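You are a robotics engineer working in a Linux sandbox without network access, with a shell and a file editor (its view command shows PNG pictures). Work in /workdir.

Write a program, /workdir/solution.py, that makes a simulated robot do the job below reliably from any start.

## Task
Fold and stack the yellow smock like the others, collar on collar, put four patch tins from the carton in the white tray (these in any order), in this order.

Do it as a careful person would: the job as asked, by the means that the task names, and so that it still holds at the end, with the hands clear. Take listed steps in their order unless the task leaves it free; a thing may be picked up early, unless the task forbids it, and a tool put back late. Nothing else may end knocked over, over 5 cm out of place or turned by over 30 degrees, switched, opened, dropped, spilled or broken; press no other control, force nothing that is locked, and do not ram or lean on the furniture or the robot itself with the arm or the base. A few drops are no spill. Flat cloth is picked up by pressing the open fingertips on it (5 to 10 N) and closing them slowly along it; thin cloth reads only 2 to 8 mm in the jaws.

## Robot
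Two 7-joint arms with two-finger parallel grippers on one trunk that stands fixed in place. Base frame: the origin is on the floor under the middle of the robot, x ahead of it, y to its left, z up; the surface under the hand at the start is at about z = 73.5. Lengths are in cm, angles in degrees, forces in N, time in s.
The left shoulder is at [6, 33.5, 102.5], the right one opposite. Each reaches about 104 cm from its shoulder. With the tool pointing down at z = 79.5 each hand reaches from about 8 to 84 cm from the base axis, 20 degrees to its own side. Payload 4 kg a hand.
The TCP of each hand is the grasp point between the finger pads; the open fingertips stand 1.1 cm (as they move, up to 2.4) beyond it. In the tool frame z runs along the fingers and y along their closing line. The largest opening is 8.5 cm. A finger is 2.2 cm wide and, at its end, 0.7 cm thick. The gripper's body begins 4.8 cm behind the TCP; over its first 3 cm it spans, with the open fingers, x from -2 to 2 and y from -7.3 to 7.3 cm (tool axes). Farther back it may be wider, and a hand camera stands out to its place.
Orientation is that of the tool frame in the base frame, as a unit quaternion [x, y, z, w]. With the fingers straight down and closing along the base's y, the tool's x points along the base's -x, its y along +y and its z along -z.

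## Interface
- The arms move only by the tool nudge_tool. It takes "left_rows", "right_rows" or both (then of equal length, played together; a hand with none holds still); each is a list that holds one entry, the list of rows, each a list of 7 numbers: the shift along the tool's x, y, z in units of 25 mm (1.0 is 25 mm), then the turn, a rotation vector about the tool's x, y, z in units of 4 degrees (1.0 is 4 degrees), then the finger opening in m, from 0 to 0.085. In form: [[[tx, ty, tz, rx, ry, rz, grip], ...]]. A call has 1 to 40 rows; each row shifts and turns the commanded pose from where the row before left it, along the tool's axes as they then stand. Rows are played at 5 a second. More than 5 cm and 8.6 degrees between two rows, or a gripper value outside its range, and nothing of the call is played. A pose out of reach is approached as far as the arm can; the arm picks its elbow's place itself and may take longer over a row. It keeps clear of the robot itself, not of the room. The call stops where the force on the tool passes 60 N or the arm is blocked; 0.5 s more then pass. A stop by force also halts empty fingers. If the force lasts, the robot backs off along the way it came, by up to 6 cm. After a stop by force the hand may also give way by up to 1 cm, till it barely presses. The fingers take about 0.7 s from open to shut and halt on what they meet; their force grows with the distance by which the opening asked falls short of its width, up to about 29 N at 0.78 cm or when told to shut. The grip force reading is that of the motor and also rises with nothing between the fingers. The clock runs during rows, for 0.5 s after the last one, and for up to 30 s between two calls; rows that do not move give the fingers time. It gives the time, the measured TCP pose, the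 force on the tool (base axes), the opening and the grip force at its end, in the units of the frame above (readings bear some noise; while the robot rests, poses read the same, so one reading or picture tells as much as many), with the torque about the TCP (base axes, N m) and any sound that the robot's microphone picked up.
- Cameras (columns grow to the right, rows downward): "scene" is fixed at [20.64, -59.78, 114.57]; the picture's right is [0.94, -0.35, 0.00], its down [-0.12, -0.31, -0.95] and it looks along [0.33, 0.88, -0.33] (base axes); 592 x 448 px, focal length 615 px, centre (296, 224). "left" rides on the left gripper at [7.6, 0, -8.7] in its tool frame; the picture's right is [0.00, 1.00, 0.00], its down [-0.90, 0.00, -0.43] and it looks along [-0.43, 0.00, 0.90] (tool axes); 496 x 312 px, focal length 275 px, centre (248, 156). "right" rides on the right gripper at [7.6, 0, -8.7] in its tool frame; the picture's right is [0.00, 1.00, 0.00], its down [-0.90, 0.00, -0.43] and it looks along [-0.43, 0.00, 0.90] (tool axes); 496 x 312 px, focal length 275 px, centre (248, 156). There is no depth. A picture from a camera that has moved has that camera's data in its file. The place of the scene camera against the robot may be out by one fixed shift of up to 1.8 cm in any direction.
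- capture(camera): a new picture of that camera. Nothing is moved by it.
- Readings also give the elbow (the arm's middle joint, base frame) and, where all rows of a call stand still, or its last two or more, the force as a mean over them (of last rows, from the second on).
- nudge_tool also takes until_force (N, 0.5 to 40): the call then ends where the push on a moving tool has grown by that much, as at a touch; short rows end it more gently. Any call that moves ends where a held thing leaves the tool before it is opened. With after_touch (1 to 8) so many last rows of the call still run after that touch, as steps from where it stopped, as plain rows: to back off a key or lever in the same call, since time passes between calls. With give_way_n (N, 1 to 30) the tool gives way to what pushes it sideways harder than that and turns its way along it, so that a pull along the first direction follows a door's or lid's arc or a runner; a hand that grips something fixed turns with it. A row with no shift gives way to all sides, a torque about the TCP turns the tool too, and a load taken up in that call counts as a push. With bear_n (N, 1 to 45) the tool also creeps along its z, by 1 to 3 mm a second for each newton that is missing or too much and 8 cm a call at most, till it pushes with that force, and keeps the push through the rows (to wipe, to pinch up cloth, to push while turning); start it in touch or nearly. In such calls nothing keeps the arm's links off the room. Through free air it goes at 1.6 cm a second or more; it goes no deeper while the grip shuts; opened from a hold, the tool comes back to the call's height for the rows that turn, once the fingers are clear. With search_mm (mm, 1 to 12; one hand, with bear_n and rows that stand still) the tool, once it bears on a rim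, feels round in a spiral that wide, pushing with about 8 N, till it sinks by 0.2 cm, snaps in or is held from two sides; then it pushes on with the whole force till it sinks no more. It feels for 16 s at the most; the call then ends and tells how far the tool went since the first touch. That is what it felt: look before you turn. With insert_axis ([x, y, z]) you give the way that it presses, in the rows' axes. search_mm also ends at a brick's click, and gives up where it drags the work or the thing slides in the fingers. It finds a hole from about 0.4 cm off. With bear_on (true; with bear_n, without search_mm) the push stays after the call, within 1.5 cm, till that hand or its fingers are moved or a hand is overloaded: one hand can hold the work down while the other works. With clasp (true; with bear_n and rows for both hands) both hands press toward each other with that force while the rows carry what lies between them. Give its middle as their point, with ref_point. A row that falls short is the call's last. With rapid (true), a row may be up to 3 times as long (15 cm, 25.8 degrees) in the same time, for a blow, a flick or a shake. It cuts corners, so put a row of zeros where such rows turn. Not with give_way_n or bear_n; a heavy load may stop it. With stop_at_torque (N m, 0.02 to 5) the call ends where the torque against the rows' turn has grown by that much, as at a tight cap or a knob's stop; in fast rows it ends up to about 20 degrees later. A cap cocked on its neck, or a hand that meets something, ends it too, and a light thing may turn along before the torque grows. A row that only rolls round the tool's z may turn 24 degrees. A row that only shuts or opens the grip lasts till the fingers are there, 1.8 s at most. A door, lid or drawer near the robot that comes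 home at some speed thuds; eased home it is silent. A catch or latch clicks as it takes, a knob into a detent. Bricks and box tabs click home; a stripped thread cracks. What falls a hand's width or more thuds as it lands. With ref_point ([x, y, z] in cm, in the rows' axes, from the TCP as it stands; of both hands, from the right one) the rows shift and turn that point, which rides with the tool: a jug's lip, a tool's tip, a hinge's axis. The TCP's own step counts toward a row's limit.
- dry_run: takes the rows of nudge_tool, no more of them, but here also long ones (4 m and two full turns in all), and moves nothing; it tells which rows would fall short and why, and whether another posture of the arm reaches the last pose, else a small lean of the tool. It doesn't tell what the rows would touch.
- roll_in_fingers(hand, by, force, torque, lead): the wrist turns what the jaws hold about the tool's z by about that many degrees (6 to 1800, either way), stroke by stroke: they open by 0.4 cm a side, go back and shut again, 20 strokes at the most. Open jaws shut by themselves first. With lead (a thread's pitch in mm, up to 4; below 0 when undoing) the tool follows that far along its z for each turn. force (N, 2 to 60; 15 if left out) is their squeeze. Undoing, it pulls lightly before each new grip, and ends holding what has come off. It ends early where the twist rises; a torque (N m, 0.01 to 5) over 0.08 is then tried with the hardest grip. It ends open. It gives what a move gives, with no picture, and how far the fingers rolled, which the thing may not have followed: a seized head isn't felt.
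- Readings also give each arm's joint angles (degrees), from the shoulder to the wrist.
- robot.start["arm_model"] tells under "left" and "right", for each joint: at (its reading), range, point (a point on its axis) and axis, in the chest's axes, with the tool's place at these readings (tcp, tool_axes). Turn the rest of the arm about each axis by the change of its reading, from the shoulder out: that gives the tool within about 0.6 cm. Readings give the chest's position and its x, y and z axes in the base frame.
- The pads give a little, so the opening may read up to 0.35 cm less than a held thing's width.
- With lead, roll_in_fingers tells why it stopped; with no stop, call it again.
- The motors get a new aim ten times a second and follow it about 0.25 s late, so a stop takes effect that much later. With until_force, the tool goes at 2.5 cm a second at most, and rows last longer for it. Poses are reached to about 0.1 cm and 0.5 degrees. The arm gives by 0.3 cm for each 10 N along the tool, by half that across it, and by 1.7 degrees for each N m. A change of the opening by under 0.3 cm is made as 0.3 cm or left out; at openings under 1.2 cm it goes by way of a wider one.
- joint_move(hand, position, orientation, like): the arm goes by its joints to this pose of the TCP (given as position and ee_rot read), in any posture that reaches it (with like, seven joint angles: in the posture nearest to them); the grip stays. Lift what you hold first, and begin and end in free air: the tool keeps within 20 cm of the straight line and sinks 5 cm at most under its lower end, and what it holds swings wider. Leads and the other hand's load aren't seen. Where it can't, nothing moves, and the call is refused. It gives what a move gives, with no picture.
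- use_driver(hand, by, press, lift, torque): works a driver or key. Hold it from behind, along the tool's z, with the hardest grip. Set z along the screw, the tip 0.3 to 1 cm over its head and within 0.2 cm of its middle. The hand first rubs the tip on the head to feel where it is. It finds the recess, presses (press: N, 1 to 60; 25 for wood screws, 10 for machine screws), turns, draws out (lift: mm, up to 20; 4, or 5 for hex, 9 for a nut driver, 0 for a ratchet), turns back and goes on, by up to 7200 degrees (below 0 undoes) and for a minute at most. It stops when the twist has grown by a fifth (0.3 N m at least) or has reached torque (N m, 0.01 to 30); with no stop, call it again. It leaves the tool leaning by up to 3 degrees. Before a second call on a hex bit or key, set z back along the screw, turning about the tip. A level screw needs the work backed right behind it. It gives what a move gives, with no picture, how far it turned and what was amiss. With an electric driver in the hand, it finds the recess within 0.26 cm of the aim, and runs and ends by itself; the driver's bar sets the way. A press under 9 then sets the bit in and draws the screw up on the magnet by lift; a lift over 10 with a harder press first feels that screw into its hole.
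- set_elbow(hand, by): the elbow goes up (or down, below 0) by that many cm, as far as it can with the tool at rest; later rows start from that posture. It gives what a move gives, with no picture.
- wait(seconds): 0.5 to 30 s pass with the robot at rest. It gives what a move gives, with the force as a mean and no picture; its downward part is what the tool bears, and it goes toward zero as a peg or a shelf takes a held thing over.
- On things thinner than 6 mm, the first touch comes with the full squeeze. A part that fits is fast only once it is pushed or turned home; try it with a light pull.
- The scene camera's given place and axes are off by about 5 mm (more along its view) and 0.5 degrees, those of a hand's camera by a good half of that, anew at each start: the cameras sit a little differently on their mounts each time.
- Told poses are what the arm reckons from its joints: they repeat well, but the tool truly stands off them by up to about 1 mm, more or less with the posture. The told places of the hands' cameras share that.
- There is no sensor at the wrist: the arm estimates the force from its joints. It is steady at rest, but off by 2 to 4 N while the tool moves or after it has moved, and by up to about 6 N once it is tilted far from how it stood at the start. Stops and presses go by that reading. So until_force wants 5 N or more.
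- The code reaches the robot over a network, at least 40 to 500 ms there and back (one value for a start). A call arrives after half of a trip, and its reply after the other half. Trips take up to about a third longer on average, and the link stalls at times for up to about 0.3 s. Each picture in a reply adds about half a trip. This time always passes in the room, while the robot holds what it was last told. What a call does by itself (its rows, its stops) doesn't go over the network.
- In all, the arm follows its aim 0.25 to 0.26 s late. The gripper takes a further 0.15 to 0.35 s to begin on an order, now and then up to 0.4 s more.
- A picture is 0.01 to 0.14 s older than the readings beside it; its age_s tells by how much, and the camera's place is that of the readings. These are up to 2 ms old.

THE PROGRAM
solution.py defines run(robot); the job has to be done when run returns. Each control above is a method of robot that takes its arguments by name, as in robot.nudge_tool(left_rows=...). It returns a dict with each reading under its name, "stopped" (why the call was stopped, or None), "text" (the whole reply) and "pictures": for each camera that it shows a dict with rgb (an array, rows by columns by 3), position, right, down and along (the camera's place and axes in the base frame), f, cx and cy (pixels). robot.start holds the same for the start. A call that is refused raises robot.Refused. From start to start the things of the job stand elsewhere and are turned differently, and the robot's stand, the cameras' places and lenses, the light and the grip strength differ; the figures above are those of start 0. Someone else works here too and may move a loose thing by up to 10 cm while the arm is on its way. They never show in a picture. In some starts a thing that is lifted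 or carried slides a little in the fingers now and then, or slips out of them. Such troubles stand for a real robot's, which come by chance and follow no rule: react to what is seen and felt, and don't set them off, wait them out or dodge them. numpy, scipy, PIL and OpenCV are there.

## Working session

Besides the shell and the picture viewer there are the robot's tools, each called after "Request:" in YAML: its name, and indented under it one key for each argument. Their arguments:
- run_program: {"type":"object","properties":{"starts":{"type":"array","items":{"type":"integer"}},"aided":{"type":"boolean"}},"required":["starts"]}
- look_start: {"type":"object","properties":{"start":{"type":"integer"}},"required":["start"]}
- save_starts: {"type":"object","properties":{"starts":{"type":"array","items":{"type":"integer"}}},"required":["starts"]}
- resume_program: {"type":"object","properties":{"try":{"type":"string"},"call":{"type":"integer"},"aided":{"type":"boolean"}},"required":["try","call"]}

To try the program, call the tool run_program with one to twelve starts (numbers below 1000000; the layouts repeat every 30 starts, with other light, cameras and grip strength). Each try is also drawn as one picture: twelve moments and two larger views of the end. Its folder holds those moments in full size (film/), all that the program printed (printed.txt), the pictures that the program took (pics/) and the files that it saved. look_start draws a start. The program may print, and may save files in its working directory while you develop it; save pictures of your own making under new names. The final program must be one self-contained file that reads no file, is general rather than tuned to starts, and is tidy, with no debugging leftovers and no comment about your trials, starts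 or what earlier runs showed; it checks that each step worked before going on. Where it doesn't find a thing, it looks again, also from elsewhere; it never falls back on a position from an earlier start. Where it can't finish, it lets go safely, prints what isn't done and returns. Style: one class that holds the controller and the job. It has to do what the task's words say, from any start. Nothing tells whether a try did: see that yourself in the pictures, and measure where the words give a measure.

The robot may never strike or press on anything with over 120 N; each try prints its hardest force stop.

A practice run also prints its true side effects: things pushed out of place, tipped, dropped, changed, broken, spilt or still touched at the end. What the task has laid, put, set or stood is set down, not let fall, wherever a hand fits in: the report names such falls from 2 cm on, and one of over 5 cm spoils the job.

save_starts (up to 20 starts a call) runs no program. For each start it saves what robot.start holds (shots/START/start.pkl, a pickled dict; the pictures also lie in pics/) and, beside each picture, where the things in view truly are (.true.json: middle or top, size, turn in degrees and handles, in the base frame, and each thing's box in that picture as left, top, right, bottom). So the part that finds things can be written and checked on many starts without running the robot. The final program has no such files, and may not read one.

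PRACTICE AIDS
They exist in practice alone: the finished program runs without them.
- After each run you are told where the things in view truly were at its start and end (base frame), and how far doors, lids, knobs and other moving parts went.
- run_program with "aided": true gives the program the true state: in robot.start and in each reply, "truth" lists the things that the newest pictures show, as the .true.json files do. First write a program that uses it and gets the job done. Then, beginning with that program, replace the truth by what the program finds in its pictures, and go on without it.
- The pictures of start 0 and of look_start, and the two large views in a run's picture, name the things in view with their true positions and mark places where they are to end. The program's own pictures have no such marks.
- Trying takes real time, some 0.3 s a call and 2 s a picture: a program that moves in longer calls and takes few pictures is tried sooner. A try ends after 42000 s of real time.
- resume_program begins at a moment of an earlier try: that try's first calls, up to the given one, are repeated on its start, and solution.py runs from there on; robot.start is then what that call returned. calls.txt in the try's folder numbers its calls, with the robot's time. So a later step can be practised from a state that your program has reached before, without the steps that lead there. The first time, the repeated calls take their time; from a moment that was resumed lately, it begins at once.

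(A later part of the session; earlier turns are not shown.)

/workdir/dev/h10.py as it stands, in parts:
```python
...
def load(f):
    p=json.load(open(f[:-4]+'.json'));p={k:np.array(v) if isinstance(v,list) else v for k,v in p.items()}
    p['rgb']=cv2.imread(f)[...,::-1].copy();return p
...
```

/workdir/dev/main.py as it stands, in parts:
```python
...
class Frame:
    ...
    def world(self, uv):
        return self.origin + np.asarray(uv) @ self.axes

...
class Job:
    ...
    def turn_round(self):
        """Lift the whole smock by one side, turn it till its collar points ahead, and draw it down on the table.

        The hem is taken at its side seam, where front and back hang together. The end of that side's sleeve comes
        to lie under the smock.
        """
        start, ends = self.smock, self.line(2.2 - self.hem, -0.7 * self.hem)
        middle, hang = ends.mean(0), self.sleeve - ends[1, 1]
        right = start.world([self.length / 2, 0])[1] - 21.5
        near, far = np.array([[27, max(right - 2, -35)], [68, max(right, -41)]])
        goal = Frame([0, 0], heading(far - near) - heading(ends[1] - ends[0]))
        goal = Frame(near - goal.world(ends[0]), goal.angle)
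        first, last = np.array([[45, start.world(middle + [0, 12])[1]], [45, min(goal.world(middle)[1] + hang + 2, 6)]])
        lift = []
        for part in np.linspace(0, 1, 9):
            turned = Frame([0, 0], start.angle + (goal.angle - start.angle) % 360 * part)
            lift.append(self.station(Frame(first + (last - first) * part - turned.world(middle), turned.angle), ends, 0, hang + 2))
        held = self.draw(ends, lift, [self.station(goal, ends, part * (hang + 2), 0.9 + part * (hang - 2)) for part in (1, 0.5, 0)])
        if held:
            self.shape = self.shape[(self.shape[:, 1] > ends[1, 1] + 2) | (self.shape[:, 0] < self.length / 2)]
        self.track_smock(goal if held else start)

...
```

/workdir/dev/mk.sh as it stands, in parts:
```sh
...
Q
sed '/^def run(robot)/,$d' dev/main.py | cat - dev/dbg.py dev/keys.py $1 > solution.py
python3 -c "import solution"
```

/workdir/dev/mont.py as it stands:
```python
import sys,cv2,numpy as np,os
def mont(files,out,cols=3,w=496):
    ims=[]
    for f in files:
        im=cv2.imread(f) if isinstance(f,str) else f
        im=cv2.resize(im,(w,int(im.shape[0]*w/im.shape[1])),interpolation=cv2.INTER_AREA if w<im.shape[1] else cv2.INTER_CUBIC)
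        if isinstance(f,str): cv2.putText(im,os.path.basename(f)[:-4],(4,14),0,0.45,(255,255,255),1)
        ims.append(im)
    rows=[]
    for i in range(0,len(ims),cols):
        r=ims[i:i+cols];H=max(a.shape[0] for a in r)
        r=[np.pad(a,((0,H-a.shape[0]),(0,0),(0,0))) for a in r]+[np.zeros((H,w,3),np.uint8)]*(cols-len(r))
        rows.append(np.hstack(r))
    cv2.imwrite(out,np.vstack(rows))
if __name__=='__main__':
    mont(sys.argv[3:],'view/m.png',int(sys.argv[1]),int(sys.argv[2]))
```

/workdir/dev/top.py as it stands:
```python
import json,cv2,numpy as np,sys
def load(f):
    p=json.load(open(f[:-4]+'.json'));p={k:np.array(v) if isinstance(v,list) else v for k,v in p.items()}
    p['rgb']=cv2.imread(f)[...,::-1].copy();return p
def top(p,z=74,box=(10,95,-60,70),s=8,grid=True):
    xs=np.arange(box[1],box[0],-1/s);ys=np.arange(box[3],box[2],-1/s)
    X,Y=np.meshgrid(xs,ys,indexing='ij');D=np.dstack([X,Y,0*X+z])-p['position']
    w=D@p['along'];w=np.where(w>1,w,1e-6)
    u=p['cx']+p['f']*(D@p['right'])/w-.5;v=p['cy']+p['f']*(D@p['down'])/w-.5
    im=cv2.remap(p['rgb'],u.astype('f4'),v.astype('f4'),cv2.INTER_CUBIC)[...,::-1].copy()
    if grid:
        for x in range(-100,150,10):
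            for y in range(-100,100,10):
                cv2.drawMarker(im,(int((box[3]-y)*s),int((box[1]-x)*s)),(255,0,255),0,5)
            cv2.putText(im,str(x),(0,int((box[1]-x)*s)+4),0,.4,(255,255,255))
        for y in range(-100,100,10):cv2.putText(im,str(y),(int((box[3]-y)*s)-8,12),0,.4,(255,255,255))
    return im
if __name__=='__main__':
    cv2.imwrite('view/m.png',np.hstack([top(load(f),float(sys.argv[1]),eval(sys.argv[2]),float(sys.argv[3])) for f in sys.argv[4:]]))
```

```bash
cd /workdir; python3 - <<'E'
import json,glob,numpy as np
for n in range(30):
    T={x['name']:x for f in glob.glob(f'/workdir/shots/{n}/**/*.true.json',recursive=True) for x in json.load(open(f))['things']}
    x=T['yellow rain smock'];c=np.array(x['own_corners'])[:,:2];o=(c[0]+c[1])/2;neck=np.array(x['neck'][:2])
    u=(neck-o)/np.linalg.norm(neck-o); mid=o+25.1*u
    b=T.get('brown work board',{})
    print(n,'near' if u[0]<0 else 'far ',mid.round(1),round(np.degrees(np.arctan2(u[1],u[0]))),'hem x',c[:2,0].round(1),'neck',neck, 'board',b.get('centre'),b.get('size'))
E
```

```text
0 far  [50.1 -6.8] -4 hem x [26.1 24.1] neck [73.3 -8.3] board [39.4, 44.9, 74.0] [25.0, 30.0, 1.1]
1 far  [ 50.1 -11.8] 2 hem x [24.5 25.6] neck [ 73.4 -11.2] board [36.0, 30.1, 74.0] [25.0, 30.0, 1.1]
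2 far  [50.1 -1.9] -1 hem x [25.2 24.9] neck [73.4 -2.2] board [36.4, 37.8, 74.0] [25.0, 30.0, 1.1]
3 near [ 50.  -17.1] 178 hem x [74.5 75.6] neck [ 26.8 -16.3] board [38.3, 25.6, 74.0] [25.0, 30.0, 1.1]
4 near [ 50.  -12.2] 179 hem x [74.8 75.4] neck [ 26.8 -11.7] board [38.7, 33.0, 74.0] [25.0, 30.0, 1.1]
5 near [ 50.  -17.1] -176 hem x [76.5 73.6] neck [ 26.8 -18.9] board [37.6, 27.4, 74.0] [25.0, 30.0, 1.1]
6 near [ 50.  -17.1] 180 hem x [75.2 75. ] neck [ 26.8 -17.1] board [40.3, 25.2, 74.0] [25.0, 30.0, 1.1]
7 far  [ 50.1 -16.9] 3 hem x [23.9 26.2] neck [ 73.3 -15.5] board [38.4, 28.5, 74.0] [25.0, 30.0, 1.1]
8 near [ 50.  -22.1] 180 hem x [75.2 75. ] neck [ 26.8 -22.1] board [38.5, 26.7, 74.0] [25.0, 30.0, 1.1]
9 near [ 50.  -12.2] 179 hem x [74.9 75.3] neck [ 26.8 -11.8] board [39.4, 35.4, 74.0] [25.0, 30.0, 1.1]
10 far  [ 50.1 -16.9] 4 hem x [23.8 26.4] neck [ 73.3 -15.3] board [37.8, 31.4, 74.0] [25.0, 30.0, 1.1]
11 near [ 50.  -17.2] -179 hem x [75.5 74.7] neck [ 26.8 -17.6] board [38.1, 27.9, 74.0] [25.0, 30.0, 1.1]
12 far  [ 50.1 -21.9] 0 hem x [25.  25.1] neck [ 73.4 -21.9] board [38.2, 22.5, 74.0] [25.0, 30.0, 1.1]
13 far  [50.1 -1.9] -1 hem x [25.2 24.9] neck [73.4 -2.2] board [39.3, 35.6, 74.0] [25.0, 30.0, 1.1]
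14 near [ 50.  -17.2] -180 hem x [75.2 75. ] neck [ 26.8 -17.2] board [36.2, 26.3, 74.0] [25.0, 30.0, 1.1]
15 far  [50.1 -6.9] 1 hem x [24.7 25.4] neck [73.4 -6.5] board [37.1, 39.0, 74.0] [25.0, 30.0, 1.1]
16 far  [50.1 -6.8] 3 hem x [24.2 25.9] neck [73.4 -5.8] board [37.9, 38.3, 74.0] [25.0, 30.0, 1.1]
17 far  [ 50.1 -11.9] 4 hem x [23.7 26.5] neck [ 73.3 -10.2] board [38.1, 38.7, 74.0] [25.0, 30.0, 1.1]
18 far  [ 50.1 -21.9] 3 hem x [23.9 26.2] neck [ 73.3 -20.5] board [39.8, 20.5, 74.0] [25.0, 30.0, 1.1]
19 near [ 50.  -12.1] -177 hem x [76.  74.2] neck [ 26.8 -13.2] board [38.4, 33.8, 74.0] [25.0, 30.0, 1.1]
20 far  [50.2 -6.9] -4 hem x [26.3 24. ] neck [73.3 -8.5] board [38.1, 42.2, 74.0] [25.0, 30.0, 1.1]
21 near [ 50.  -17.2] 179 hem x [75.  75.2] neck [ 26.8 -16.9] board [38.1, 28.7, 74.0] [25.0, 30.0, 1.1]
22 near [ 50.  -12.1] 178 hem x [74.7 75.5] neck [ 26.8 -11.5] board [38.9, 31.3, 74.0] [25.0, 30.0, 1.1]
23 near [ 50.  -17.1] -180 hem x [75.3 74.9] neck [ 26.8 -17.3] board [38.6, 32.0, 74.0] [25.0, 30.0, 1.1]
24 near [55.  -2.1] 178 hem x [79.4 80.7] neck [31.8 -1.2] board [42.5, 41.0, 74.0] [25.0, 30.0, 1.1]
25 far  [ 50.1 -11.9] -1 hem x [25.2 24.9] neck [ 73.4 -12.2] board [37.2, 25.9, 74.0] [25.0, 30.0, 1.1]
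26 far  [ 50.1 -11.9] 0 hem x [25.  25.1] neck [ 73.4 -12. ] board [37.7, 25.7, 74.0] [25.0, 30.0, 1.1]
27 near [ 50.  -12.2] -179 hem x [75.4 74.8] neck [ 26.8 -12.4] board [39.8, 38.8, 74.0] [25.0, 30.0, 1.1]
28 near [ 50.  -12.1] 179 hem x [74.9 75.3] neck [ 26.8 -11.8] board [38.0, 36.1, 74.0] [25.0, 30.0, 1.1]
29 near [ 50.  -12.2] 177 hem x [74.3 75.8] neck [ 26.8 -11.1] board [37.4, 39.3, 74.0] [25.0, 30.0, 1.1]
```

```bash
cd /workdir; cp dev/main.py dev/main_027.py; python3 - <<'E'
p='dev/main.py';s=open(p).read()
a='''        right = start.world([self.length / 2, 0])[1] - 21.5
        near, far = np.array([[27, max(right - 2, -35)], [68, max(right, -41)]])
'''
b='''        x, y = start.world([self.length / 2, 0])
        near, far = np.array([[x - 23, max(y - 23.5, -35)], [x + 18, max(y - 21.5, -41)]])
'''
assert a in s;s=s.replace(a,b)
a='''        first, last = np.array([[45, start.world(middle + [0, 12])[1]], [45, min(goal.world(middle)[1] + hang + 2, 6)]])
'''
b='''        first, last = np.c_[[x - 5] * 2, [start.world(middle + [0, 12])[1], min(goal.world(middle)[1] + hang + 2, 6)]]
'''
assert a in s;s=s.replace(a,b)
open(p,'w').write(s)
E
cd dev; python3 t_turn.py; python3 -m pyflakes main.py
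```

```text
3 [ 27. -19.] -10 {'carton': 7.9, 'brown ': 14.2} 0 [] []
4 [ 25. -19.] -3 {'carton': 6.9, 'brown ': 16.0} 0 [] []
5 [ 27. -19.] -10 {'carton': 8.6, 'brown ': 15.9} 0 [] []
6 [ 27. -19.] -10 {'carton': 10.6, 'brown ': 14.0} 0 [] []
8 [ 28. -19.] -13 {'carton': 2.9, 'brown ': 14.3} 0 [] []
9 [ 25. -19.] -3 {'carton': 7.4, 'brown ': 18.3} 0 [] []
11 [ 27. -19.] -10 {'carton': 5.2, 'brown ': 16.3} 0 [] []
14 [ 27. -19.] -10 {'carton': 8.7, 'brown ': 15.2} 0 [] []
19 [ 25. -19.] -3 {'carton': 5.0, 'brown ': 16.4} 0 [] []
21 [ 27. -19.] -10 {'carton': 4.2, 'brown ': 16.9} 0 [] []
22 [ 25. -19.] -3 {'carton': 4.5, 'brown ': 15.5} 0 [] []
23 [ 27. -19.] -10 {'carton': 7.3, 'brown ': 20.8} 0 [] []
24 [ 30. -10.] -2 {'carton': 3.2, 'brown ': 14.5} 0 [] []
27 [ 25. -19.] -3 {'carton': 7.4, 'brown ': 20.9} 0 [] []
28 [ 25. -19.] -3 {'carton': 9.4, 'brown ': 18.4} 0 [] []
29 [ 25. -19.] -3 {'carton': 12.5, 'brown ': 22.1} 0 [] []
python3.13: No module named pyflakes
```

```bash
cd /workdir; cp dev/main.py solution.py; cp dev/main.py dev/main_028.py; python3 -c "import ast;ast.parse(open('solution.py').read())"; grep -n "truth\|open(\|start [0-9]" solution.py
```

```text
(no output)
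```

Request:
run_program:
  starts: [343,344,345,346,347,348,349,350,351,352,353,354]

```text
start 343: the program ran to its end; ended at 280 s after 133 calls; force stops 0; side effects: none; picture: runs/028_start343/film.png
truly, at the start (base frame, cm): yellow rain smock middle [51.0, -2.0, 73.9], its own corners (two of the hem, then the upper outer ends) [[25.2, 16.4, 74.2], [24.9, -19.4, 74.7], [63.1, -29.3, 74.5], [63.6, 25.1, 74.5]], the middle of its top edge [73.4, -2.2, 73.7], 100% lying open; patch tin middle [76.5, 41.6, 75.2], turned 97.0 degrees; white tray top [58.5, 60.9, 73.9], turned -92.0 degrees; patch tin middle [68.3, 39.5, 75.2], turned 143.0 degrees; patch tin middle [78.6, 33.1, 75.2], turned 74.0 degrees; patch tin middle [70.5, 31.0, 75.2], turned 120.0 degrees; order tray middle [58.5, 60.9, 75.0], turned -92.0 degrees; folded rain smock middle [39.1, 35.6, 79.6], turned -91.0 degrees; folded rain smock middle [39.5, 36.4, 77.5], turned -90.0 degrees; folded rain smock middle [38.8, 35.6, 75.6], turned -91.0 degrees; brown work board middle [39.3, 35.6, 74.0], turned -91.0 degrees; carton middle [73.5, 36.3, 74.2], turned 104.0 degrees
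truly, at the end (base frame, cm): yellow rain smock middle [38.4, 35.6, 82.0], its own corners (two of the hem, then the upper outer ends) [[50.1, 39.9, 81.8], [50.5, 27.8, 81.6], [41.6, 39.9, 82.9], [46.0, 32.4, 81.4]], the middle of its top edge [50.6, 33.5, 81.6], 29% lying open; patch tin middle [54.5, 63.9, 75.2], turned 160.0 degrees; white tray top [58.5, 60.9, 73.9], turned -92.0 degrees; patch tin middle [62.4, 63.7, 75.2], turned 108.0 degrees; patch tin middle [56.2, 55.7, 75.2], turned -160.0 degrees; patch tin middle [61.5, 57.8, 75.2], turned 112.0 degrees; carton middle [73.5, 36.3, 74.2], turned 104.0 degrees; folded rain smock middle [39.1, 35.6, 79.6], turned -91.0 degrees; folded rain smock middle [39.4, 36.4, 77.5], turned -90.0 degrees; folded rain smock middle [38.8, 35.6, 75.6], turned -91.0 degrees; brown work board middle [39.3, 35.6, 74.0], turned -91.0 degrees; smock tub middle [64.0, -45.7, 77.0], turned -90.0 degrees; order tray middle [58.5, 60.9, 75.0], turned -92.0 degrees

start 344: the program ran to its end; ended at 478 s after 199 calls; force stops 0; side effects: none; picture: runs/028_start344/film.png
truly, at the start (base frame, cm): yellow rain smock middle [49.2, -17.0, 73.9], its own corners (two of the hem, then the upper outer ends) [[75.2, -35.0, 74.2], [75.0, 0.7, 74.7], [36.6, 10.1, 74.5], [37.0, -44.3, 74.5]], the middle of its top edge [26.8, -17.2, 73.7], 100% lying open; patch tin middle [68.0, 26.2, 75.2], turned 171.0 degrees; white tray top [68.5, 49.2, 73.9], turned -98.0 degrees; patch tin middle [62.8, 15.2, 75.2], turned -120.0 degrees; patch tin middle [71.0, 18.3, 75.2], turned -143.0 degrees; patch tin middle [59.8, 23.0, 75.2], turned -166.0 degrees; folded rain smock middle [36.0, 26.3, 79.6], turned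 -92.0 degrees; folded rain smock middle [36.6, 27.0, 77.5], turned -92.0 degrees; folded rain smock middle [35.7, 26.3, 75.6], turned -93.0 degrees; brown work board middle [36.2, 26.3, 74.0], turned -92.0 degrees; order tray middle [68.5, 49.2, 75.0], turned -98.0 degrees; carton middle [65.4, 20.7, 74.2], turned -159.0 degrees
truly, at the end (base frame, cm): yellow rain smock middle [35.3, 27.0, 81.9], its own corners (two of the hem, then the upper outer ends) [[46.8, 31.0, 81.9], [45.8, 20.8, 81.7], [41.1, 28.8, 82.1], [39.9, 22.4, 81.4]], the middle of its top edge [48.2, 27.1, 81.2], 29% lying open; patch tin middle [65.2, 52.9, 75.2], turned 162.0 degrees; patch tin middle [72.9, 51.7, 75.2], turned -171.0 degrees; patch tin middle [64.2, 46.0, 75.2], turned 163.0 degrees; patch tin middle [71.1, 45.8, 75.2], turned -75.0 degrees; smock tub middle [64.0, -60.2, 77.0], turned -87.0 degrees; folded rain smock middle [36.0, 26.3, 79.6], turned -92.0 degrees; carton middle [65.4, 20.7, 74.2], turned -159.0 degrees

start 345: the program ran to its end; ended at 263 s after 133 calls; force stops 0; side effects: none; picture: runs/028_start345/film.png
truly, at the start (base frame, cm): yellow rain smock middle [51.0, -7.0, 73.9], its own corners (two of the hem, then the upper outer ends) [[24.7, 10.6, 74.2], [25.4, -25.1, 74.7], [63.9, -33.9, 74.5], [62.8, 20.5, 74.5]], the middle of its top edge [73.4, -6.5, 73.7], 100% lying open; patch tin middle [76.2, 22.4, 75.2], turned -34.0 degrees; white tray top [67.9, 54.8, 73.9], turned -103.0 degrees; patch tin middle [72.1, 33.8, 75.2], turned -11.0 degrees; patch tin middle [79.9, 29.9, 75.2], turned 12.0 degrees; patch tin middle [68.3, 26.3, 75.2], turned -57.0 degrees; folded rain smock middle [36.9, 38.9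, 79.6], turned -97.0 degrees; folded rain smock middle [37.7, 39.5, 77.5], turned -96.0 degrees; folded rain smock middle [36.7, 39.0, 75.6], turned -98.0 degrees; brown work board middle [37.1, 39.0, 74.0], turned -97.0 degrees; order tray middle [67.9, 54.8, 75.0], turned -103.0 degrees
truly, at the end (base frame, cm): yellow rain smock middle [36.2, 39.2, 81.9], its own corners (two of the hem, then the upper outer ends) [[47.4, 40.3, 81.7], [47.4, 29.4, 82.1], [40.3, 43.5, 82.4], [42.4, 34.5, 81.2]], the middle of its top edge [48.3, 37.1, 81.1], 28% lying open; patch tin middle [65.0, 58.9, 75.2], turned -51.0 degrees; white tray top [67.9, 54.8, 73.9], turned -103.0 degrees; patch tin middle [72.5, 56.8, 75.2], turned -31.0 degrees; patch tin middle [69.2, 49.4, 75.2], turned 22.0 degrees; patch tin middle [63.2, 52.2, 75.2], turned -36.0 degrees; carton middle [74.1, 28.1, 74.2], turned -27.0 degrees; smock tub middle [64.2, -48.7, 77.0], turned -90.0 degrees; folded rain smock middle [36.9, 38.9, 79.6], turned -97.0 degrees; folded rain smock middle [37.7, 39.5, 77.5], turned -96.0 degrees; folded rain smock middle [36.6, 39.0, 75.6], turned -98.0 degrees; brown work board middle [37.1, 39.0, 74.0], turned -97.0 degrees; order tray middle [67.9, 54.8, 75.0], turned -103.0 degrees

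start 346: the program ran to its end; ended at 270 s after 133 calls; force stops 0; side effects: none; picture: runs/028_start346/film.png
truly, at the start (base frame, cm): yellow rain smock middle [51.0, -7.0, 73.9], its own corners (two of the hem, then the upper outer ends) [[24.2, 9.9, 74.2], [25.9, -25.8, 74.7], [64.7, -33.5, 74.5], [62.0, 20.8, 74.5]], the middle of its top edge [73.4, -5.9, 73.7], 100% lying open; patch tin middle [75.1, 24.4, 75.2], turned -102.0 degrees; white tray top [66.0, 57.5, 73.9], turned -101.0 degrees; patch tin middle [82.0, 29.8, 75.2], turned -125.0 degrees; patch tin middle [76.7, 36.4, 75.2], turned -171.0 degrees; patch tin middle [69.8, 30.9, 75.2], turned -148.0 degrees; folded rain smock middle [37.7, 38.2, 79.6], turned -85.0 degrees; folded rain smock middle [37.6, 39.5, 77.5], turned -85.0 degrees; folded rain smock middle [37.4, 38.2, 75.6], turned -86.0 degrees; brown work board middle [37.9, 38.3, 74.0], turned -86.0 degrees; order tray middle [66.0, 57.5, 75.0], turned -101.0 degrees
truly, at the end (base frame, cm): yellow rain smock middle [36.6, 37.7, 81.8], its own corners (two of the hem, then the upper outer ends) [[48.6, 42.5, 81.9], [50.2, 31.0, 81.9], [38.3, 43.0, 82.4], [42.7, 35.5, 81.1]], the middle of its top edge [48.2, 37.9, 81.7], 29% lying open; patch tin middle [62.9, 61.2, 75.2], turned 179.0 degrees; white tray top [66.0, 57.5, 73.9], turned -101.0 degrees; patch tin middle [70.6, 59.6, 75.2], turned -165.0 degrees; patch tin middle [63.3, 52.3, 75.2], turned -51.0 degrees; patch tin middle [68.7, 54.2, 75.2], turned -64.0 degrees; carton middle [75.9, 30.3, 74.2], turned -141.0 degrees; folded rain smock middle [37.7, 38.2, 79.6], turned -85.0 degrees; folded rain smock middle [37.6, 39.5, 77.5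], turned -85.0 degrees; smock tub middle [65.5, -50.2, 77.0], turned -93.0 degrees; folded rain smock middle [37.4, 38.2, 75.6], turned -86.0 degrees; brown work board middle [37.9, 38.3, 74.0], turned -86.0 degrees

start 347: the program ran to its end; ended at 280 s after 129 calls; force stops 0; side effects: none; picture: runs/028_start347/film.png
truly, at the start (base frame, cm): yellow rain smock middle [51.0, -11.9, 73.9], its own corners (two of the hem, then the upper outer ends) [[23.7, 4.1, 74.2], [26.5, -31.5, 74.7], [65.4, -38.0, 74.5], [61.1, 16.1, 74.5]], the middle of its top edge [73.3, -10.2, 73.7], 100% lying open; patch tin middle [76.7, 19.1, 75.2], turned -42.0 degrees; patch tin middle [75.3, 27.8, 75.2], turned -65.0 degrees; patch tin middle [68.4, 17.8, 75.2], turned -88.0 degrees; patch tin middle [67.0, 26.5, 75.2], turned -111.0 degrees; folded rain smock middle [37.9, 38.6, 79.6], turned -94.0 degrees; folded rain smock middle [38.8, 39.2, 77.5], turned -94.0 degrees; folded rain smock middle [37.6, 38.6, 75.6], turned -95.0 degrees; brown work board middle [38.1, 38.7, 74.0], turned -94.0 degrees; carton middle [71.8, 22.8, 74.2], turned -81.0 degrees; order tray middle [66.1, 48.7, 75.0], turned -76.0 degrees
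truly, at the end (base frame, cm): yellow rain smock middle [36.8, 39.8, 82.0], its own corners (two of the hem, then the upper outer ends) [[48.3, 43.6, 81.6], [47.1, 31.1, 81.1], [41.4, 43.3, 82.9], [41.2, 34.2, 81.1]], the middle of its top edge [50.1, 38.8, 81.1], 30% lying open; patch tin middle [68.9, 52.4, 75.2], turned -81.0 degrees; white tray top [66.1, 48.7, 73.9], turned -76.0 degrees; patch tin middle [61.4, 50.6, 75.2], turned -27.0 degrees; patch tin middle [69.5, 44.8, 75.2], turned -110.0 degrees; patch tin middle [63.6, 44.0, 75.2], turned -16.0 degrees; carton middle [71.8, 22.7, 74.2], turned -81.0 degrees; smock tub middle [64.2, -54.1, 77.0], turned -92.0 degrees; folded rain smock middle [37.9, 38.6, 79.6], turned -94.0 degrees; order tray middle [66.1, 48.7, 75.0], turned -76.0 degrees; folded rain smock middle [38.8, 39.2, 77.5], turned -94.0 degrees; folded rain smock middle [37.6, 38.6, 75.6], turned -95.0 degrees; brown work board middle [38.1, 38.7, 74.0], turned -94.0 degrees

start 348: the program ran to its end; ended at 307 s after 154 calls; force stops 0; side effects: none; picture: runs/028_start348/film.png
truly, at the start (base frame, cm): yellow rain smock middle [51.0, -21.9, 73.9], its own corners (two of the hem, then the upper outer ends) [[23.9, -5.5, 74.2], [26.2, -41.2, 74.7], [65.1, -48.3, 74.5], [61.6, 6.0, 74.5]], the middle of its top edge [73.3, -20.5, 73.7], 100% lying open; patch tin middle [76.6, 22.3, 75.2], turned 44.0 degrees; white tray top [68.1, 42.9, 73.9], turned -74.0 degrees; patch tin middle [77.3, 13.9, 75.2], turned -2.0 degrees; patch tin middle [67.9, 21.6, 75.2], turned 21.0 degrees; patch tin middle [68.5, 13.2, 75.2], turned -25.0 degrees; folded rain smock middle [39.6, 20.4, 79.6], turned -85.0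 degrees; folded rain smock middle [39.5, 21.6, 77.5], turned -84.0 degrees; folded rain smock middle [39.4, 20.3, 75.6], turned -86.0 degrees; order tray middle [68.1, 42.9, 75.0], turned -74.0 degrees; brown work board middle [39.8, 20.5, 74.0], turned -85.0 degrees; carton middle [72.6, 17.8, 74.2], turned 5.0 degrees
truly, at the end (base frame, cm): yellow rain smock middle [38.9, 21.0, 81.8], its own corners (two of the hem, then the upper outer ends) [[50.7, 25.4, 81.5], [50.6, 16.9, 81.7], [42.5, 24.6, 82.1], [44.4, 17.2, 81.4]], the middle of its top edge [50.9, 22.1, 81.5], 28% lying open; patch tin middle [71.1, 48.4, 75.2], turned 57.0 degrees; white tray top [68.0, 43.1, 73.9], turned -74.0 degrees; patch tin middle [63.5, 45.9, 75.2], turned 90.0 degrees; patch tin middle [72.7, 41.8, 75.2], turned 2.0 degrees; patch tin middle [66.7, 40.2, 75.2], turned -8.0 degrees; folded rain smock middle [39.6, 20.4, 79.6], turned -85.0 degrees; smock tub middle [64.8, -65.4, 77.0], turned -91.0 degrees; folded rain smock middle [39.5, 21.6, 77.5], turned -84.0 degrees

start 349: the program ran to its end; ended at 343 s after 146 calls; force stops 0; side effects: none; picture: runs/028_start349/film.png
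truly, at the start (base frame, cm): yellow rain smock middle [49.2, -12.1, 73.9], its own corners (two of the hem, then the upper outer ends) [[76.0, -28.8, 74.2], [74.2, 6.9, 74.7], [35.4, 14.4, 74.5], [38.3, -39.8, 74.5]], the middle of its top edge [26.8, -13.2, 73.7], 100% lying open; patch tin middle [73.0, 18.0, 75.2], turned -49.0 degrees; white tray top [71.3, 48.3, 73.9], turned -69.0 degrees; patch tin middle [64.6, 17.6, 75.2], turned -95.0 degrees; patch tin middle [64.2, 26.4, 75.2], turned -118.0 degrees; patch tin middle [72.6, 26.8, 75.2], turned -72.0 degrees; folded rain smock middle [38.2, 33.8, 79.6], turned -97.0 degrees; folded rain smock middle [39.1, 34.3, 77.5], turned -96.0 degrees; folded rain smock middle [38.0, 33.8, 75.6], turned -98.0 degrees; brown work board middle [38.4, 33.8, 74.0], turned -97.0 degrees; order tray middle [71.3, 48.3, 75.0], turned -69.0 degrees; carton middle [68.6, 22.2, 74.2], turned -88.0 degrees
truly, at the end (base frame, cm): yellow rain smock middle [37.6, 34.3, 82.1], its own corners (two of the hem, then the upper outer ends) [[49.2, 36.0, 81.8], [48.9, 28.9, 82.0], [41.9, 37.6, 83.0], [42.9, 28.8, 81.5]], the middle of its top edge [49.9, 31.7, 81.9], 28% lying open; patch tin middle [74.0, 52.9, 75.2], turned -18.0 degrees; white tray top [71.3, 48.3, 73.9], turned -69.0 degrees; patch tin middle [66.8, 50.2, 75.2], turned -63.0 degrees; patch tin middle [75.6, 45.6, 75.2], turned -63.0 degrees; patch tin middle [70.4, 44.0, 75.2], turned -97.0 degrees; carton middle [68.6, 22.2, 74.2], turned -88.0 degrees; folded rain smock middle [38.2, 33.8, 79.6], turned -97.0 degrees; folded rain smock middle [39.0, 34.3, 77.5], turned -96.0 degrees; smock tub middle [66.4, -51.9, 77.0], turned -94.0 degrees; folded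 rain smock middle [38.0, 33.8, 75.6], turned -98.0 degrees; brown work board middle [38.4, 33.8, 74.0], turned -97.0 degrees; order tray middle [71.3, 48.3, 75.0], turned -69.0 degrees

start 350: the program ran to its end; ended at 263 s after 133 calls; force stops 0; side effects: none; picture: runs/028_start350/film.png
truly, at the start (base frame, cm): yellow rain smock middle [51.0, -7.1, 73.9], its own corners (two of the hem, then the upper outer ends) [[26.3, 12.7, 74.2], [24.0, -23.0, 74.7], [61.6, -35.0, 74.5], [65.0, 19.3, 74.5]], the middle of its top edge [73.3, -8.5, 73.7], 100% lying open; patch tin middle [67.8, 26.3, 75.2], turned -118.0 degrees; white tray top [69.1, 55.7, 73.9], turned -86.0 degrees; patch tin middle [78.8, 31.5, 75.2], turned -95.0 degrees; patch tin middle [71.0, 34.5, 75.2], turned -141.0 degrees; patch tin middle [75.7, 23.3, 75.2], turned -72.0 degrees; folded rain smock middle [37.9, 42.2, 79.6], turned -100.0 degrees; folded rain smock middle [38.6, 42.7, 77.5], turned -99.0 degrees; folded rain smock middle [37.6, 42.2, 75.6], turned -100.0 degrees; brown work board middle [38.1, 42.2, 74.0], turned -100.0 degrees; order tray middle [69.1, 55.7, 75.0], turned -86.0 degrees
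truly, at the end (base frame, cm): yellow rain smock middle [37.2, 42.1, 81.9], its own corners (two of the hem, then the upper outer ends) [[49.1, 45.0, 81.4], [47.3, 31.4, 82.9], [43.1, 42.9, 82.5], [41.3, 37.0, 81.1]], the middle of its top edge [49.7, 41.4, 81.1], 30% lying open; patch tin middle [72.9, 59.0, 75.2], turned -168.0 degrees; white tray top [69.1, 55.7, 73.9], turned -86.0 degrees; patch tin middle [65.0, 58.5, 75.2], turned -119.0 degrees; patch tin middle [71.8, 51.3, 75.2], turned -42.0 degrees; patch tin middle [65.6, 51.5, 75.2], turned -64.0 degrees; carton middle [73.3, 28.8, 74.2], turned -111.0 degrees; smock tub middle [65.0, -50.0, 77.0], turned -90.0 degrees; folded rain smock middle [37.9, 42.2, 79.6], turned -100.0 degrees; folded rain smock middle [38.6, 42.7, 77.5], turned -99.0 degrees; folded rain smock middle [37.6, 42.2, 75.6], turned -100.0 degrees; brown work board middle [38.1, 42.2, 74.0], turned -100.0 degrees; order tray middle [69.1, 55.7, 75.0], turned -86.0 degrees

start 351: the program ran to its end; ended at 326 s after 150 calls; force stops 0; side effects: none; picture: runs/028_start351/film.png
truly, at the start (base frame, cm): yellow rain smock middle [49.2, -17.0, 73.9], its own corners (two of the hem, then the upper outer ends) [[75.0, -35.3, 74.2], [75.2, 0.4, 74.7], [36.9, 10.2, 74.5], [36.7, -44.1, 74.5]], the middle of its top edge [26.8, -16.9, 73.7], 100% lying open; patch tin middle [80.0, 16.9, 75.2], turned -112.0 degrees; white tray top [69.3, 45.2, 73.9], turned -54.0 degrees; patch tin middle [74.6, 10.0, 75.2], turned -89.0 degrees; patch tin middle [68.0, 15.2, 75.2], turned -135.0 degrees; patch tin middle [73.4, 22.1, 75.2], turned -158.0 degrees; folded rain smock middle [37.9, 28.6, 79.6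], turned -86.0 degrees; folded rain smock middle [37.9, 29.8, 77.5], turned -85.0 degrees; folded rain smock middle [37.7, 28.6, 75.6], turned -87.0 degrees; brown work board middle [38.1, 28.7, 74.0], turned -86.0 degrees; order tray middle [69.3, 45.2, 75.0], turned -54.0 degrees; carton middle [74.0, 16.0, 74.2], turned -128.0 degrees
truly, at the end (base frame, cm): yellow rain smock middle [37.0, 28.3, 81.9], its own corners (two of the hem, then the upper outer ends) [[47.3, 32.1, 81.6], [48.6, 24.4, 81.5], [42.3, 32.6, 82.2], [43.3, 24.1, 81.6]], the middle of its top edge [49.5, 29.8, 81.1], 29% lying open; patch tin middle [70.5, 49.7, 75.2], turned -127.0 degrees; white tray top [69.3, 45.2, 73.9], turned -54.0 degrees; patch tin middle [64.4, 45.1, 75.2], turned -88.0 degrees; patch tin middle [74.0, 42.5, 75.2], turned -148.0 degrees; patch tin middle [69.2, 40.1, 75.2], turned -69.0 degrees; carton middle [74.0, 15.9, 74.2], turned -128.0 degrees; folded rain smock middle [37.9, 28.6, 79.6], turned -86.0 degrees; smock tub middle [66.2, -58.7, 77.0], turned -93.0 degrees; folded rain smock middle [37.8, 29.8, 77.5], turned -85.0 degrees; folded rain smock middle [37.6, 28.6, 75.6], turned -87.0 degrees; brown work board middle [38.1, 28.7, 74.0], turned -86.0 degrees

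start 352: the program ran to its end; ended at 396 s after 146 calls; force stops 0; side effects: none; picture: runs/028_start352/film.png
truly, at the start (base frame, cm): yellow rain smock middle [49.2, -12.0, 73.9], its own corners (two of the hem, then the upper outer ends) [[74.7, -30.7, 74.2], [75.5, 5.0, 74.7], [37.4, 15.4, 74.5], [36.2, -38.9, 74.5]], the middle of its top edge [26.8, -11.5, 73.7], 100% lying open; patch tin middle [67.1, 16.5, 75.2], turned -37.0 degrees; white tray top [72.9, 55.2, 73.9], turned -63.0 degrees; patch tin middle [68.1, 24.8, 75.2], turned 9.0 degrees; patch tin middle [76.8, 23.8, 75.2], turned 32.0 degrees; patch tin middle [75.8, 15.4, 75.2], turned -14.0 degrees; folded rain smock middle [38.8, 31.3, 79.6], turned -82.0 degrees; folded rain smock middle [38.6, 32.4, 77.5], turned -82.0 degrees; folded rain smock middle [38.5, 31.2, 75.6], turned -83.0 degrees; brown work board middle [38.9, 31.3, 74.0], turned -83.0 degrees; carton middle [71.9, 20.1, 74.2], turned -7.0 degrees
truly, at the end (base frame, cm): yellow rain smock middle [37.7, 32.0, 81.8], its own corners (two of the hem, then the upper outer ends) [[47.6, 36.9, 81.6], [50.6, 27.6, 81.6], [42.0, 36.6, 82.2], [44.7, 30.1, 81.2]], the middle of its top edge [50.1, 32.4, 81.2], 29% lying open; patch tin middle [75.2, 61.0, 75.2], turned 73.0 degrees; patch tin middle [68.2, 57.2, 75.2], turned 108.0 degrees; patch tin middle [78.1, 54.7, 75.2], turned -11.0 degrees; patch tin middle [70.9, 51.0, 75.2], turned 22.0 degrees; carton middle [71.4, 18.9, 74.2], turned -6.0 degrees; folded rain smock middle [38.7, 31.2, 79.6], turned -82.0 degrees; smock tub middle [63.9, -53.6, 77.0], turned -92.0 degrees; folded rain smock middle [38.6, 32.4, 77.5], turned -82.0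 degrees; folded rain smock middle [38.5, 31.2, 75.6], turned -83.0 degrees; brown work board middle [38.9, 31.3, 74.0], turned -83.0 degrees

start 353: the program ran to its end; ended at 334 s after 150 calls; force stops 0; side effects: none; picture: runs/028_start353/film.png
truly, at the start (base frame, cm): yellow rain smock middle [49.2, -17.0, 73.9], its own corners (two of the hem, then the upper outer ends) [[75.3, -34.8, 74.2], [74.9, 0.9, 74.7], [36.4, 10.0, 74.5], [37.2, -44.4, 74.5]], the middle of its top edge [26.8, -17.3, 73.7], 100% lying open; patch tin middle [66.6, 23.7, 75.2], turned 51.0 degrees; white tray top [68.8, 50.0, 73.9], turned -54.0 degrees; patch tin middle [78.6, 21.9, 75.2], turned 28.0 degrees; patch tin middle [73.8, 28.8, 75.2], turned 74.0 degrees; patch tin middle [71.4, 16.8, 75.2], turned 5.0 degrees; folded rain smock middle [38.4, 31.9, 79.6], turned -90.0 degrees; folded rain smock middle [38.7, 32.8, 77.5], turned -90.0 degrees; folded rain smock middle [38.1, 31.9, 75.6], turned -91.0 degrees; brown work board middle [38.6, 32.0, 74.0], turned -90.0 degrees; order tray middle [68.8, 50.0, 75.0], turned -54.0 degrees; carton middle [72.6, 22.8, 74.2], turned 35.0 degrees
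truly, at the end (base frame, cm): yellow rain smock middle [37.2, 31.8, 81.8], its own corners (two of the hem, then the upper outer ends) [[49.2, 34.7, 81.6], [49.2, 25.5, 82.2], [41.2, 36.1, 82.4], [42.6, 27.9, 81.3]], the middle of its top edge [49.1, 31.3, 81.5], 28% lying open; patch tin middle [70.3, 54.7, 75.2], turned 113.0 degrees; white tray top [68.8, 50.0, 73.9], turned -54.0 degrees; patch tin middle [63.8, 50.2, 75.2], turned 95.0 degrees; patch tin middle [73.5, 47.2, 75.2], turned 12.0 degrees; patch tin middle [68.6, 45.0, 75.2], turned 55.0 degrees; carton middle [72.6, 22.8, 74.2], turned 35.0 degrees; folded rain smock middle [38.4, 31.9, 79.6], turned -90.0 degrees; folded rain smock middle [38.7, 32.8, 77.5], turned -90.0 degrees; smock tub middle [64.6, -57.2, 77.0], turned -90.0 degrees; folded rain smock middle [38.1, 31.9, 75.6], turned -91.0 degrees; brown work board middle [38.6, 32.0, 74.0], turned -90.0 degrees

start 354: the program ran to its end; ended at 363 s after 150 calls; force stops 0; side effects: none; picture: runs/028_start354/film.png
truly, at the start (base frame, cm): yellow rain smock middle [54.2, -2.0, 73.9], its own corners (two of the hem, then the upper outer ends) [[79.4, -21.0, 74.2], [80.7, 14.7, 74.7], [42.7, 25.6, 74.5], [40.9, -28.7, 74.5]], the middle of its top edge [31.8, -1.2, 73.7], 100% lying open; patch tin middle [75.1, 34.6, 75.2], turned 155.0 degrees; white tray top [70.3, 59.2, 73.9], turned -93.0 degrees; patch tin middle [75.9, 26.3, 75.2], turned -159.0 degrees; patch tin middle [67.1, 25.4, 75.2], turned -136.0 degrees; patch tin middle [66.4, 33.8, 75.2], turned 178.0 degrees; folded rain smock middle [42.3, 41.0, 79.6], turned -95.0 degrees; folded rain smock middle [43.1, 41.6, 77.5], turned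 -95.0 degrees; folded rain smock middle [42.0, 41.0, 75.6], turned -96.0 degrees; brown work board middle [42.5, 41.0, 74.0], turned -95.0 degrees; order tray middle [70.3, 59.2, 75.0], turned -93.0 degrees; carton middle [71.1, 30.0, 74.2], turned -175.0 degrees
truly, at the end (base frame, cm): yellow rain smock middle [41.7, 42.1, 81.9], its own corners (two of the hem, then the upper outer ends) [[53.3, 43.1, 81.7], [52.7, 33.7, 82.0], [45.0, 45.6, 82.1], [47.2, 38.1, 81.3]], the middle of its top edge [53.6, 40.5, 81.5], 29% lying open; patch tin middle [66.9, 62.8, 75.2], turned -179.0 degrees; white tray top [70.3, 59.2, 73.9], turned -93.0 degrees; patch tin middle [74.7, 62.5, 75.2], turned -161.0 degrees; patch tin middle [72.7, 54.9, 75.2], turned -91.0 degrees; patch tin middle [66.5, 55.9, 75.2], turned -139.0 degrees; carton middle [71.1, 30.0, 74.2], turned -175.0 degrees; folded rain smock middle [42.3, 41.0, 79.6], turned -95.0 degrees; folded rain smock middle [43.1, 41.6, 77.5], turned -95.0 degrees; folded rain smock middle [42.0, 41.0, 75.6], turned -96.0 degrees; brown work board middle [42.5, 41.0, 74.0], turned -95.0 degrees
```

```bash
cd /workdir; cmp dev/main.py solution.py && echo same; for s in $(seq 343 354); do echo -n "$s: "; cat runs/028_start$s/printed.txt | head -3; echo; done; cat dev/piles.py; python3 dev/piles.py 028 $(seq 343 354)
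```

```text
same
343: 
344: 
345: 
346: 
347: 
348: 
349: 
350: 
351: 
352: 
353: 
354: 
# top views of the stacked smock with the true pile outline (cyan) and +2.5 cm (red)
import sys;sys.path[:0]=['/workdir/dev']
import cv2,glob,numpy as np,json,os
from top import load
from mont import mont
import main as S
j=S.Job.__new__(S.Job)
run=sys.argv[1];A=[]
for s in sys.argv[2:]:
    d=f'runs/{run}_start{s}/pics/'
    T=[x for f in glob.glob(f'shots/{int(s)%30}/**/*.true.json',recursive=True) for x in json.load(open(f))['things'] if x['name']=='folded rain smock']
    p=max(T,key=lambda x:x['centre'][2]);F=S.Frame(p['centre'][:2],p['yaw']+90)
    r=sorted(glob.glob(d+'*_right.png'))[-1][-13:-10]
    L=[load(f) for f in sorted(glob.glob(d+'*_left.png')) if f[-12:-9]>r][:5]
    ALL=L=[q for q in L if q['position'][2]>117.5 and q['position'][0]<63]
    sc=9;R=19;us=np.arange(R,-R,-1/sc);U,V=np.meshgrid(us,us,indexing='ij');W=np.insert(F.world(np.dstack([U,V])),2,82.3,axis=2)
    im=np.zeros(U.shape+(3,),'u1');best=np.zeros(U.shape)
    for q in L:
        px=j.pixels(q,W);w=(cv2.remap(j.unhidden(q),*px,1)>.99)/np.linalg.norm(W-q['position'],axis=2)
        im[w>best]=cv2.remap(q['rgb'],*px,cv2.INTER_CUBIC)[...,::-1][w>best];best=np.maximum(best,w)
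    m=j.cloths(ALL,82.6);m=min(m,key=lambda m:np.linalg.norm(S.GRID[m].mean(0)-F.origin)) if m else None
    for e,c in((0,(255,255,0)),(2.5,(0,0,255))):
        cv2.rectangle(im,(int((R-11.45-e)*sc),int((R-12.85-e)*sc)),(int((R+11.45+e)*sc),int((R+12.85+e)*sc)),c,1)
    cv2.putText(im,str(s),(4,14),0,.5,(255,255,255))
    if m is not None:
        c=F.local(S.GRID[m]);print(s,'u',c[:,0].min().round(1),c[:,0].max().round(1),'v',c[:,1].min().round(1),c[:,1].max().round(1),'size',np.ptp(c,axis=0).round(1),'typ v',np.round(j.span(c,1,-9,7),1))
    A.append(im)
mont(A,'view/m.png',4,342)
343 u -12.7 13.1 v -12.4 11.6 size [25.8 24. ] typ v [-11.5  10.9]
344 u -13.2 13.7 v -11.1 12.1 size [26.9 23.1] typ v [-10.9  11.4]
345 u -12.8 13.1 v -11.7 11.8 size [25.9 23.6] typ v [-11.   11.3]
346 u -12.6 12.5 v -12.7 11.1 size [25.1 23.8] typ v [-11.7  10.6]
347 u -14.0 13.2 v -11.9 12.1 size [27.2 24. ] typ v [-11.1  11.2]
348 u -12.4 12.9 v -10.4 12.8 size [25.3 23.2] typ v [-10.3  12.1]
349 u -12.4 13.8 v -11.0 11.9 size [26.2 22.9] typ v [-10.8  11.5]
350 u -12.5 13.6 v -12.1 12.0 size [26.1 24.2] typ v [-11.3  11.3]
351 u -13.7 13.5 v -11.8 11.2 size [27.3 23. ] typ v [-11.6  10.7]
352 u -12.6 13.3 v -10.7 13.3 size [25.8 24. ] typ v [-10.5  12.2]
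353 u -13.4 12.4 v -11.9 11.6 size [25.8 23.5] typ v [-11.4  10.9]
354 u -12.1 12.8 v -10.9 11.9 size [24.9 22.8] typ v [-10.7  11.6]
```

View /workdir/view/m.png

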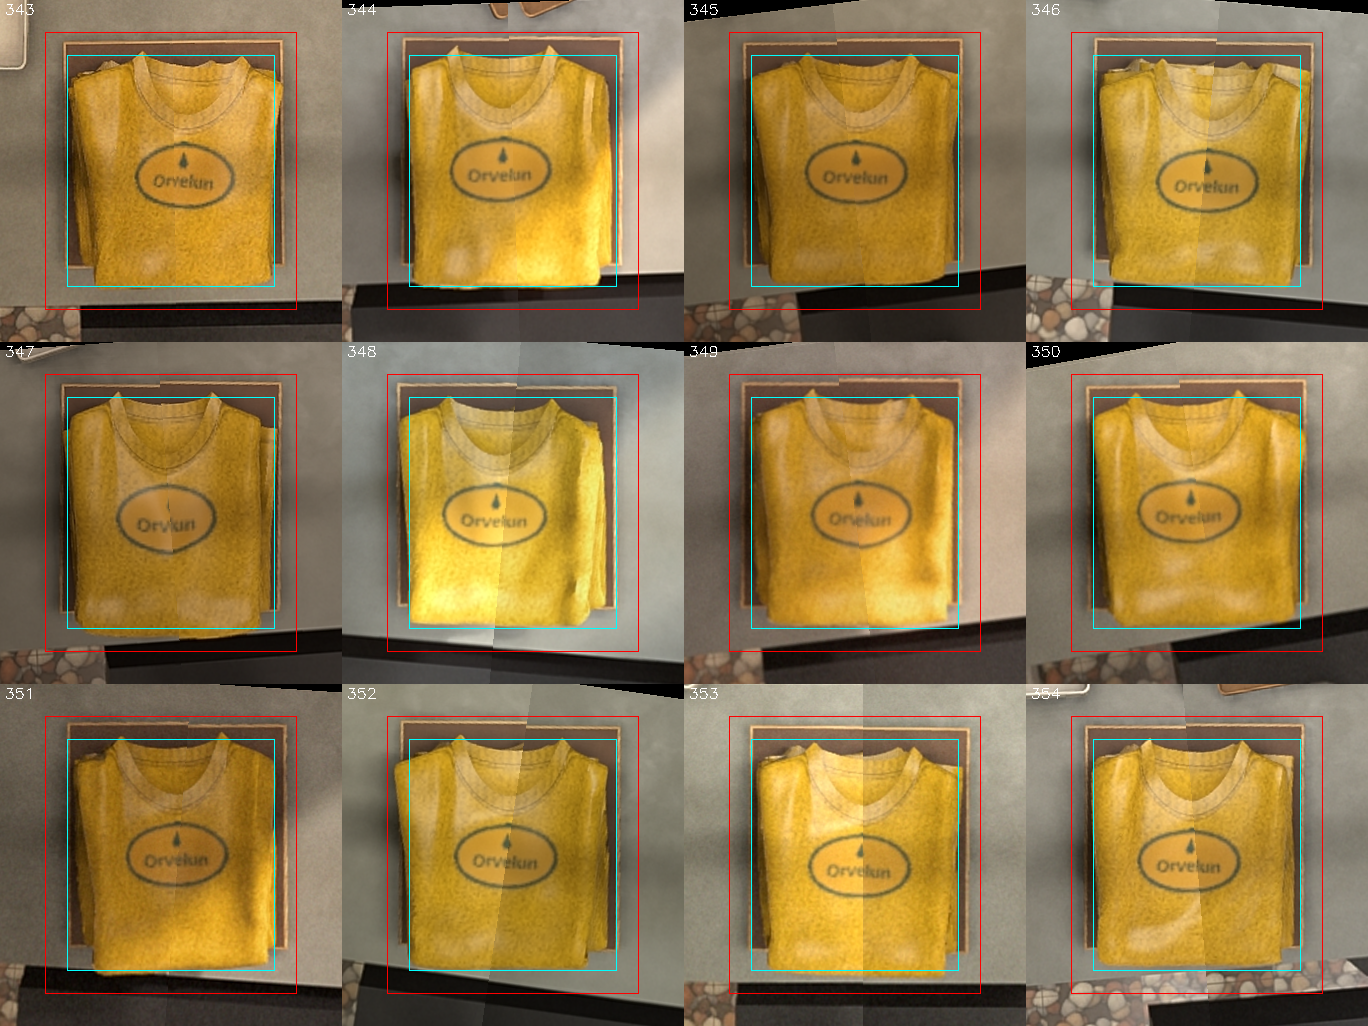

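```bash
cd /workdir; ls runs/028_start344 runs/028_start344/film; cat dev/mont.py; python3 -c "
from PIL import Image
import glob
for f in sorted(glob.glob('runs/028_start344/film/*')): print(f, Image.open(f).size)
print(Image.open('runs/028_start344/film.png').size)"
```

```text
runs/028_start344:
calls.txt
film
film.png
pics
printed.txt
solution.py

runs/028_start344/film:
00_0s.png
01_26s.png
02_57s.png
03_86s.png
04_121s.png
05_146s.png
06_194s.png
07_231s.png
08_288s.png
09_338s.png
10_425s.png
11_478s.png
import sys,cv2,numpy as np,os
def mont(files,out,cols=3,w=496):
    ims=[]
    for f in files:
        im=cv2.imread(f) if isinstance(f,str) else f
        im=cv2.resize(im,(w,int(im.shape[0]*w/im.shape[1])),interpolation=cv2.INTER_AREA if w<im.shape[1] else cv2.INTER_CUBIC)
        if isinstance(f,str): cv2.putText(im,os.path.basename(f)[:-4],(4,14),0,0.45,(255,255,255),1)
        ims.append(im)
    rows=[]
    for i in range(0,len(ims),cols):
        r=ims[i:i+cols];H=max(a.shape[0] for a in r)
        r=[np.pad(a,((0,H-a.shape[0]),(0,0),(0,0))) for a in r]+[np.zeros((H,w,3),np.uint8)]*(cols-len(r))
        rows.append(np.hstack(r))
    cv2.imwrite(out,np.vstack(rows))
if __name__=='__main__':
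    mont(sys.argv[3:],'view/m.png',int(sys.argv[1]),int(sys.argv[2]))
runs/028_start344/film/00_0s.png (640, 400)
runs/028_start344/film/01_26s.png (640, 400)
runs/028_start344/film/02_57s.png (640, 400)
runs/028_start344/film/03_86s.png (640, 400)
runs/028_start344/film/04_121s.png (640, 400)
runs/028_start344/film/05_146s.png (640, 400)
runs/028_start344/film/06_194s.png (640, 400)
runs/028_start344/film/07_231s.png (640, 400)
runs/028_start344/film/08_288s.png (640, 400)
runs/028_start344/film/09_338s.png (640, 400)
runs/028_start344/film/10_425s.png (640, 400)
runs/028_start344/film/11_478s.png (640, 400)
(1280, 1000)
```

```bash
cd /workdir; python3 - <<'E'
import sys;sys.path[:0]=['dev']
import cv2
from mont import mont
A=[]
for s in range(343,355):
    im=cv2.imread(f'runs/028_start{s}/film.png')[600:1000]
    cv2.putText(im,str(s),(4,390),0,.9,(0,0,255),2)
    A.append(im)
mont(A[:6],'view/e1.png',1,1280) if False else None
mont([a[:,:640] for a in A],'view/e1.png',3,560)
mont([a[:,640:] for a in A],'view/e2.png',3,560)
E
for s in 344 348 352; do echo == $s; cut -c1-110 runs/028_start$s/calls.txt | awk '{print}' | tail -n +70 | cut -c1-60 | head -0; done; head -5 runs/028_start344/calls.txt | cut -c1-200
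```

```text
== 344
== 348
== 352
1 1.1 s nudge_tool
2 10.0 s joint_move
3 19.9 s joint_move
4 21.0 s nudge_tool
5 21.4 s capture
```

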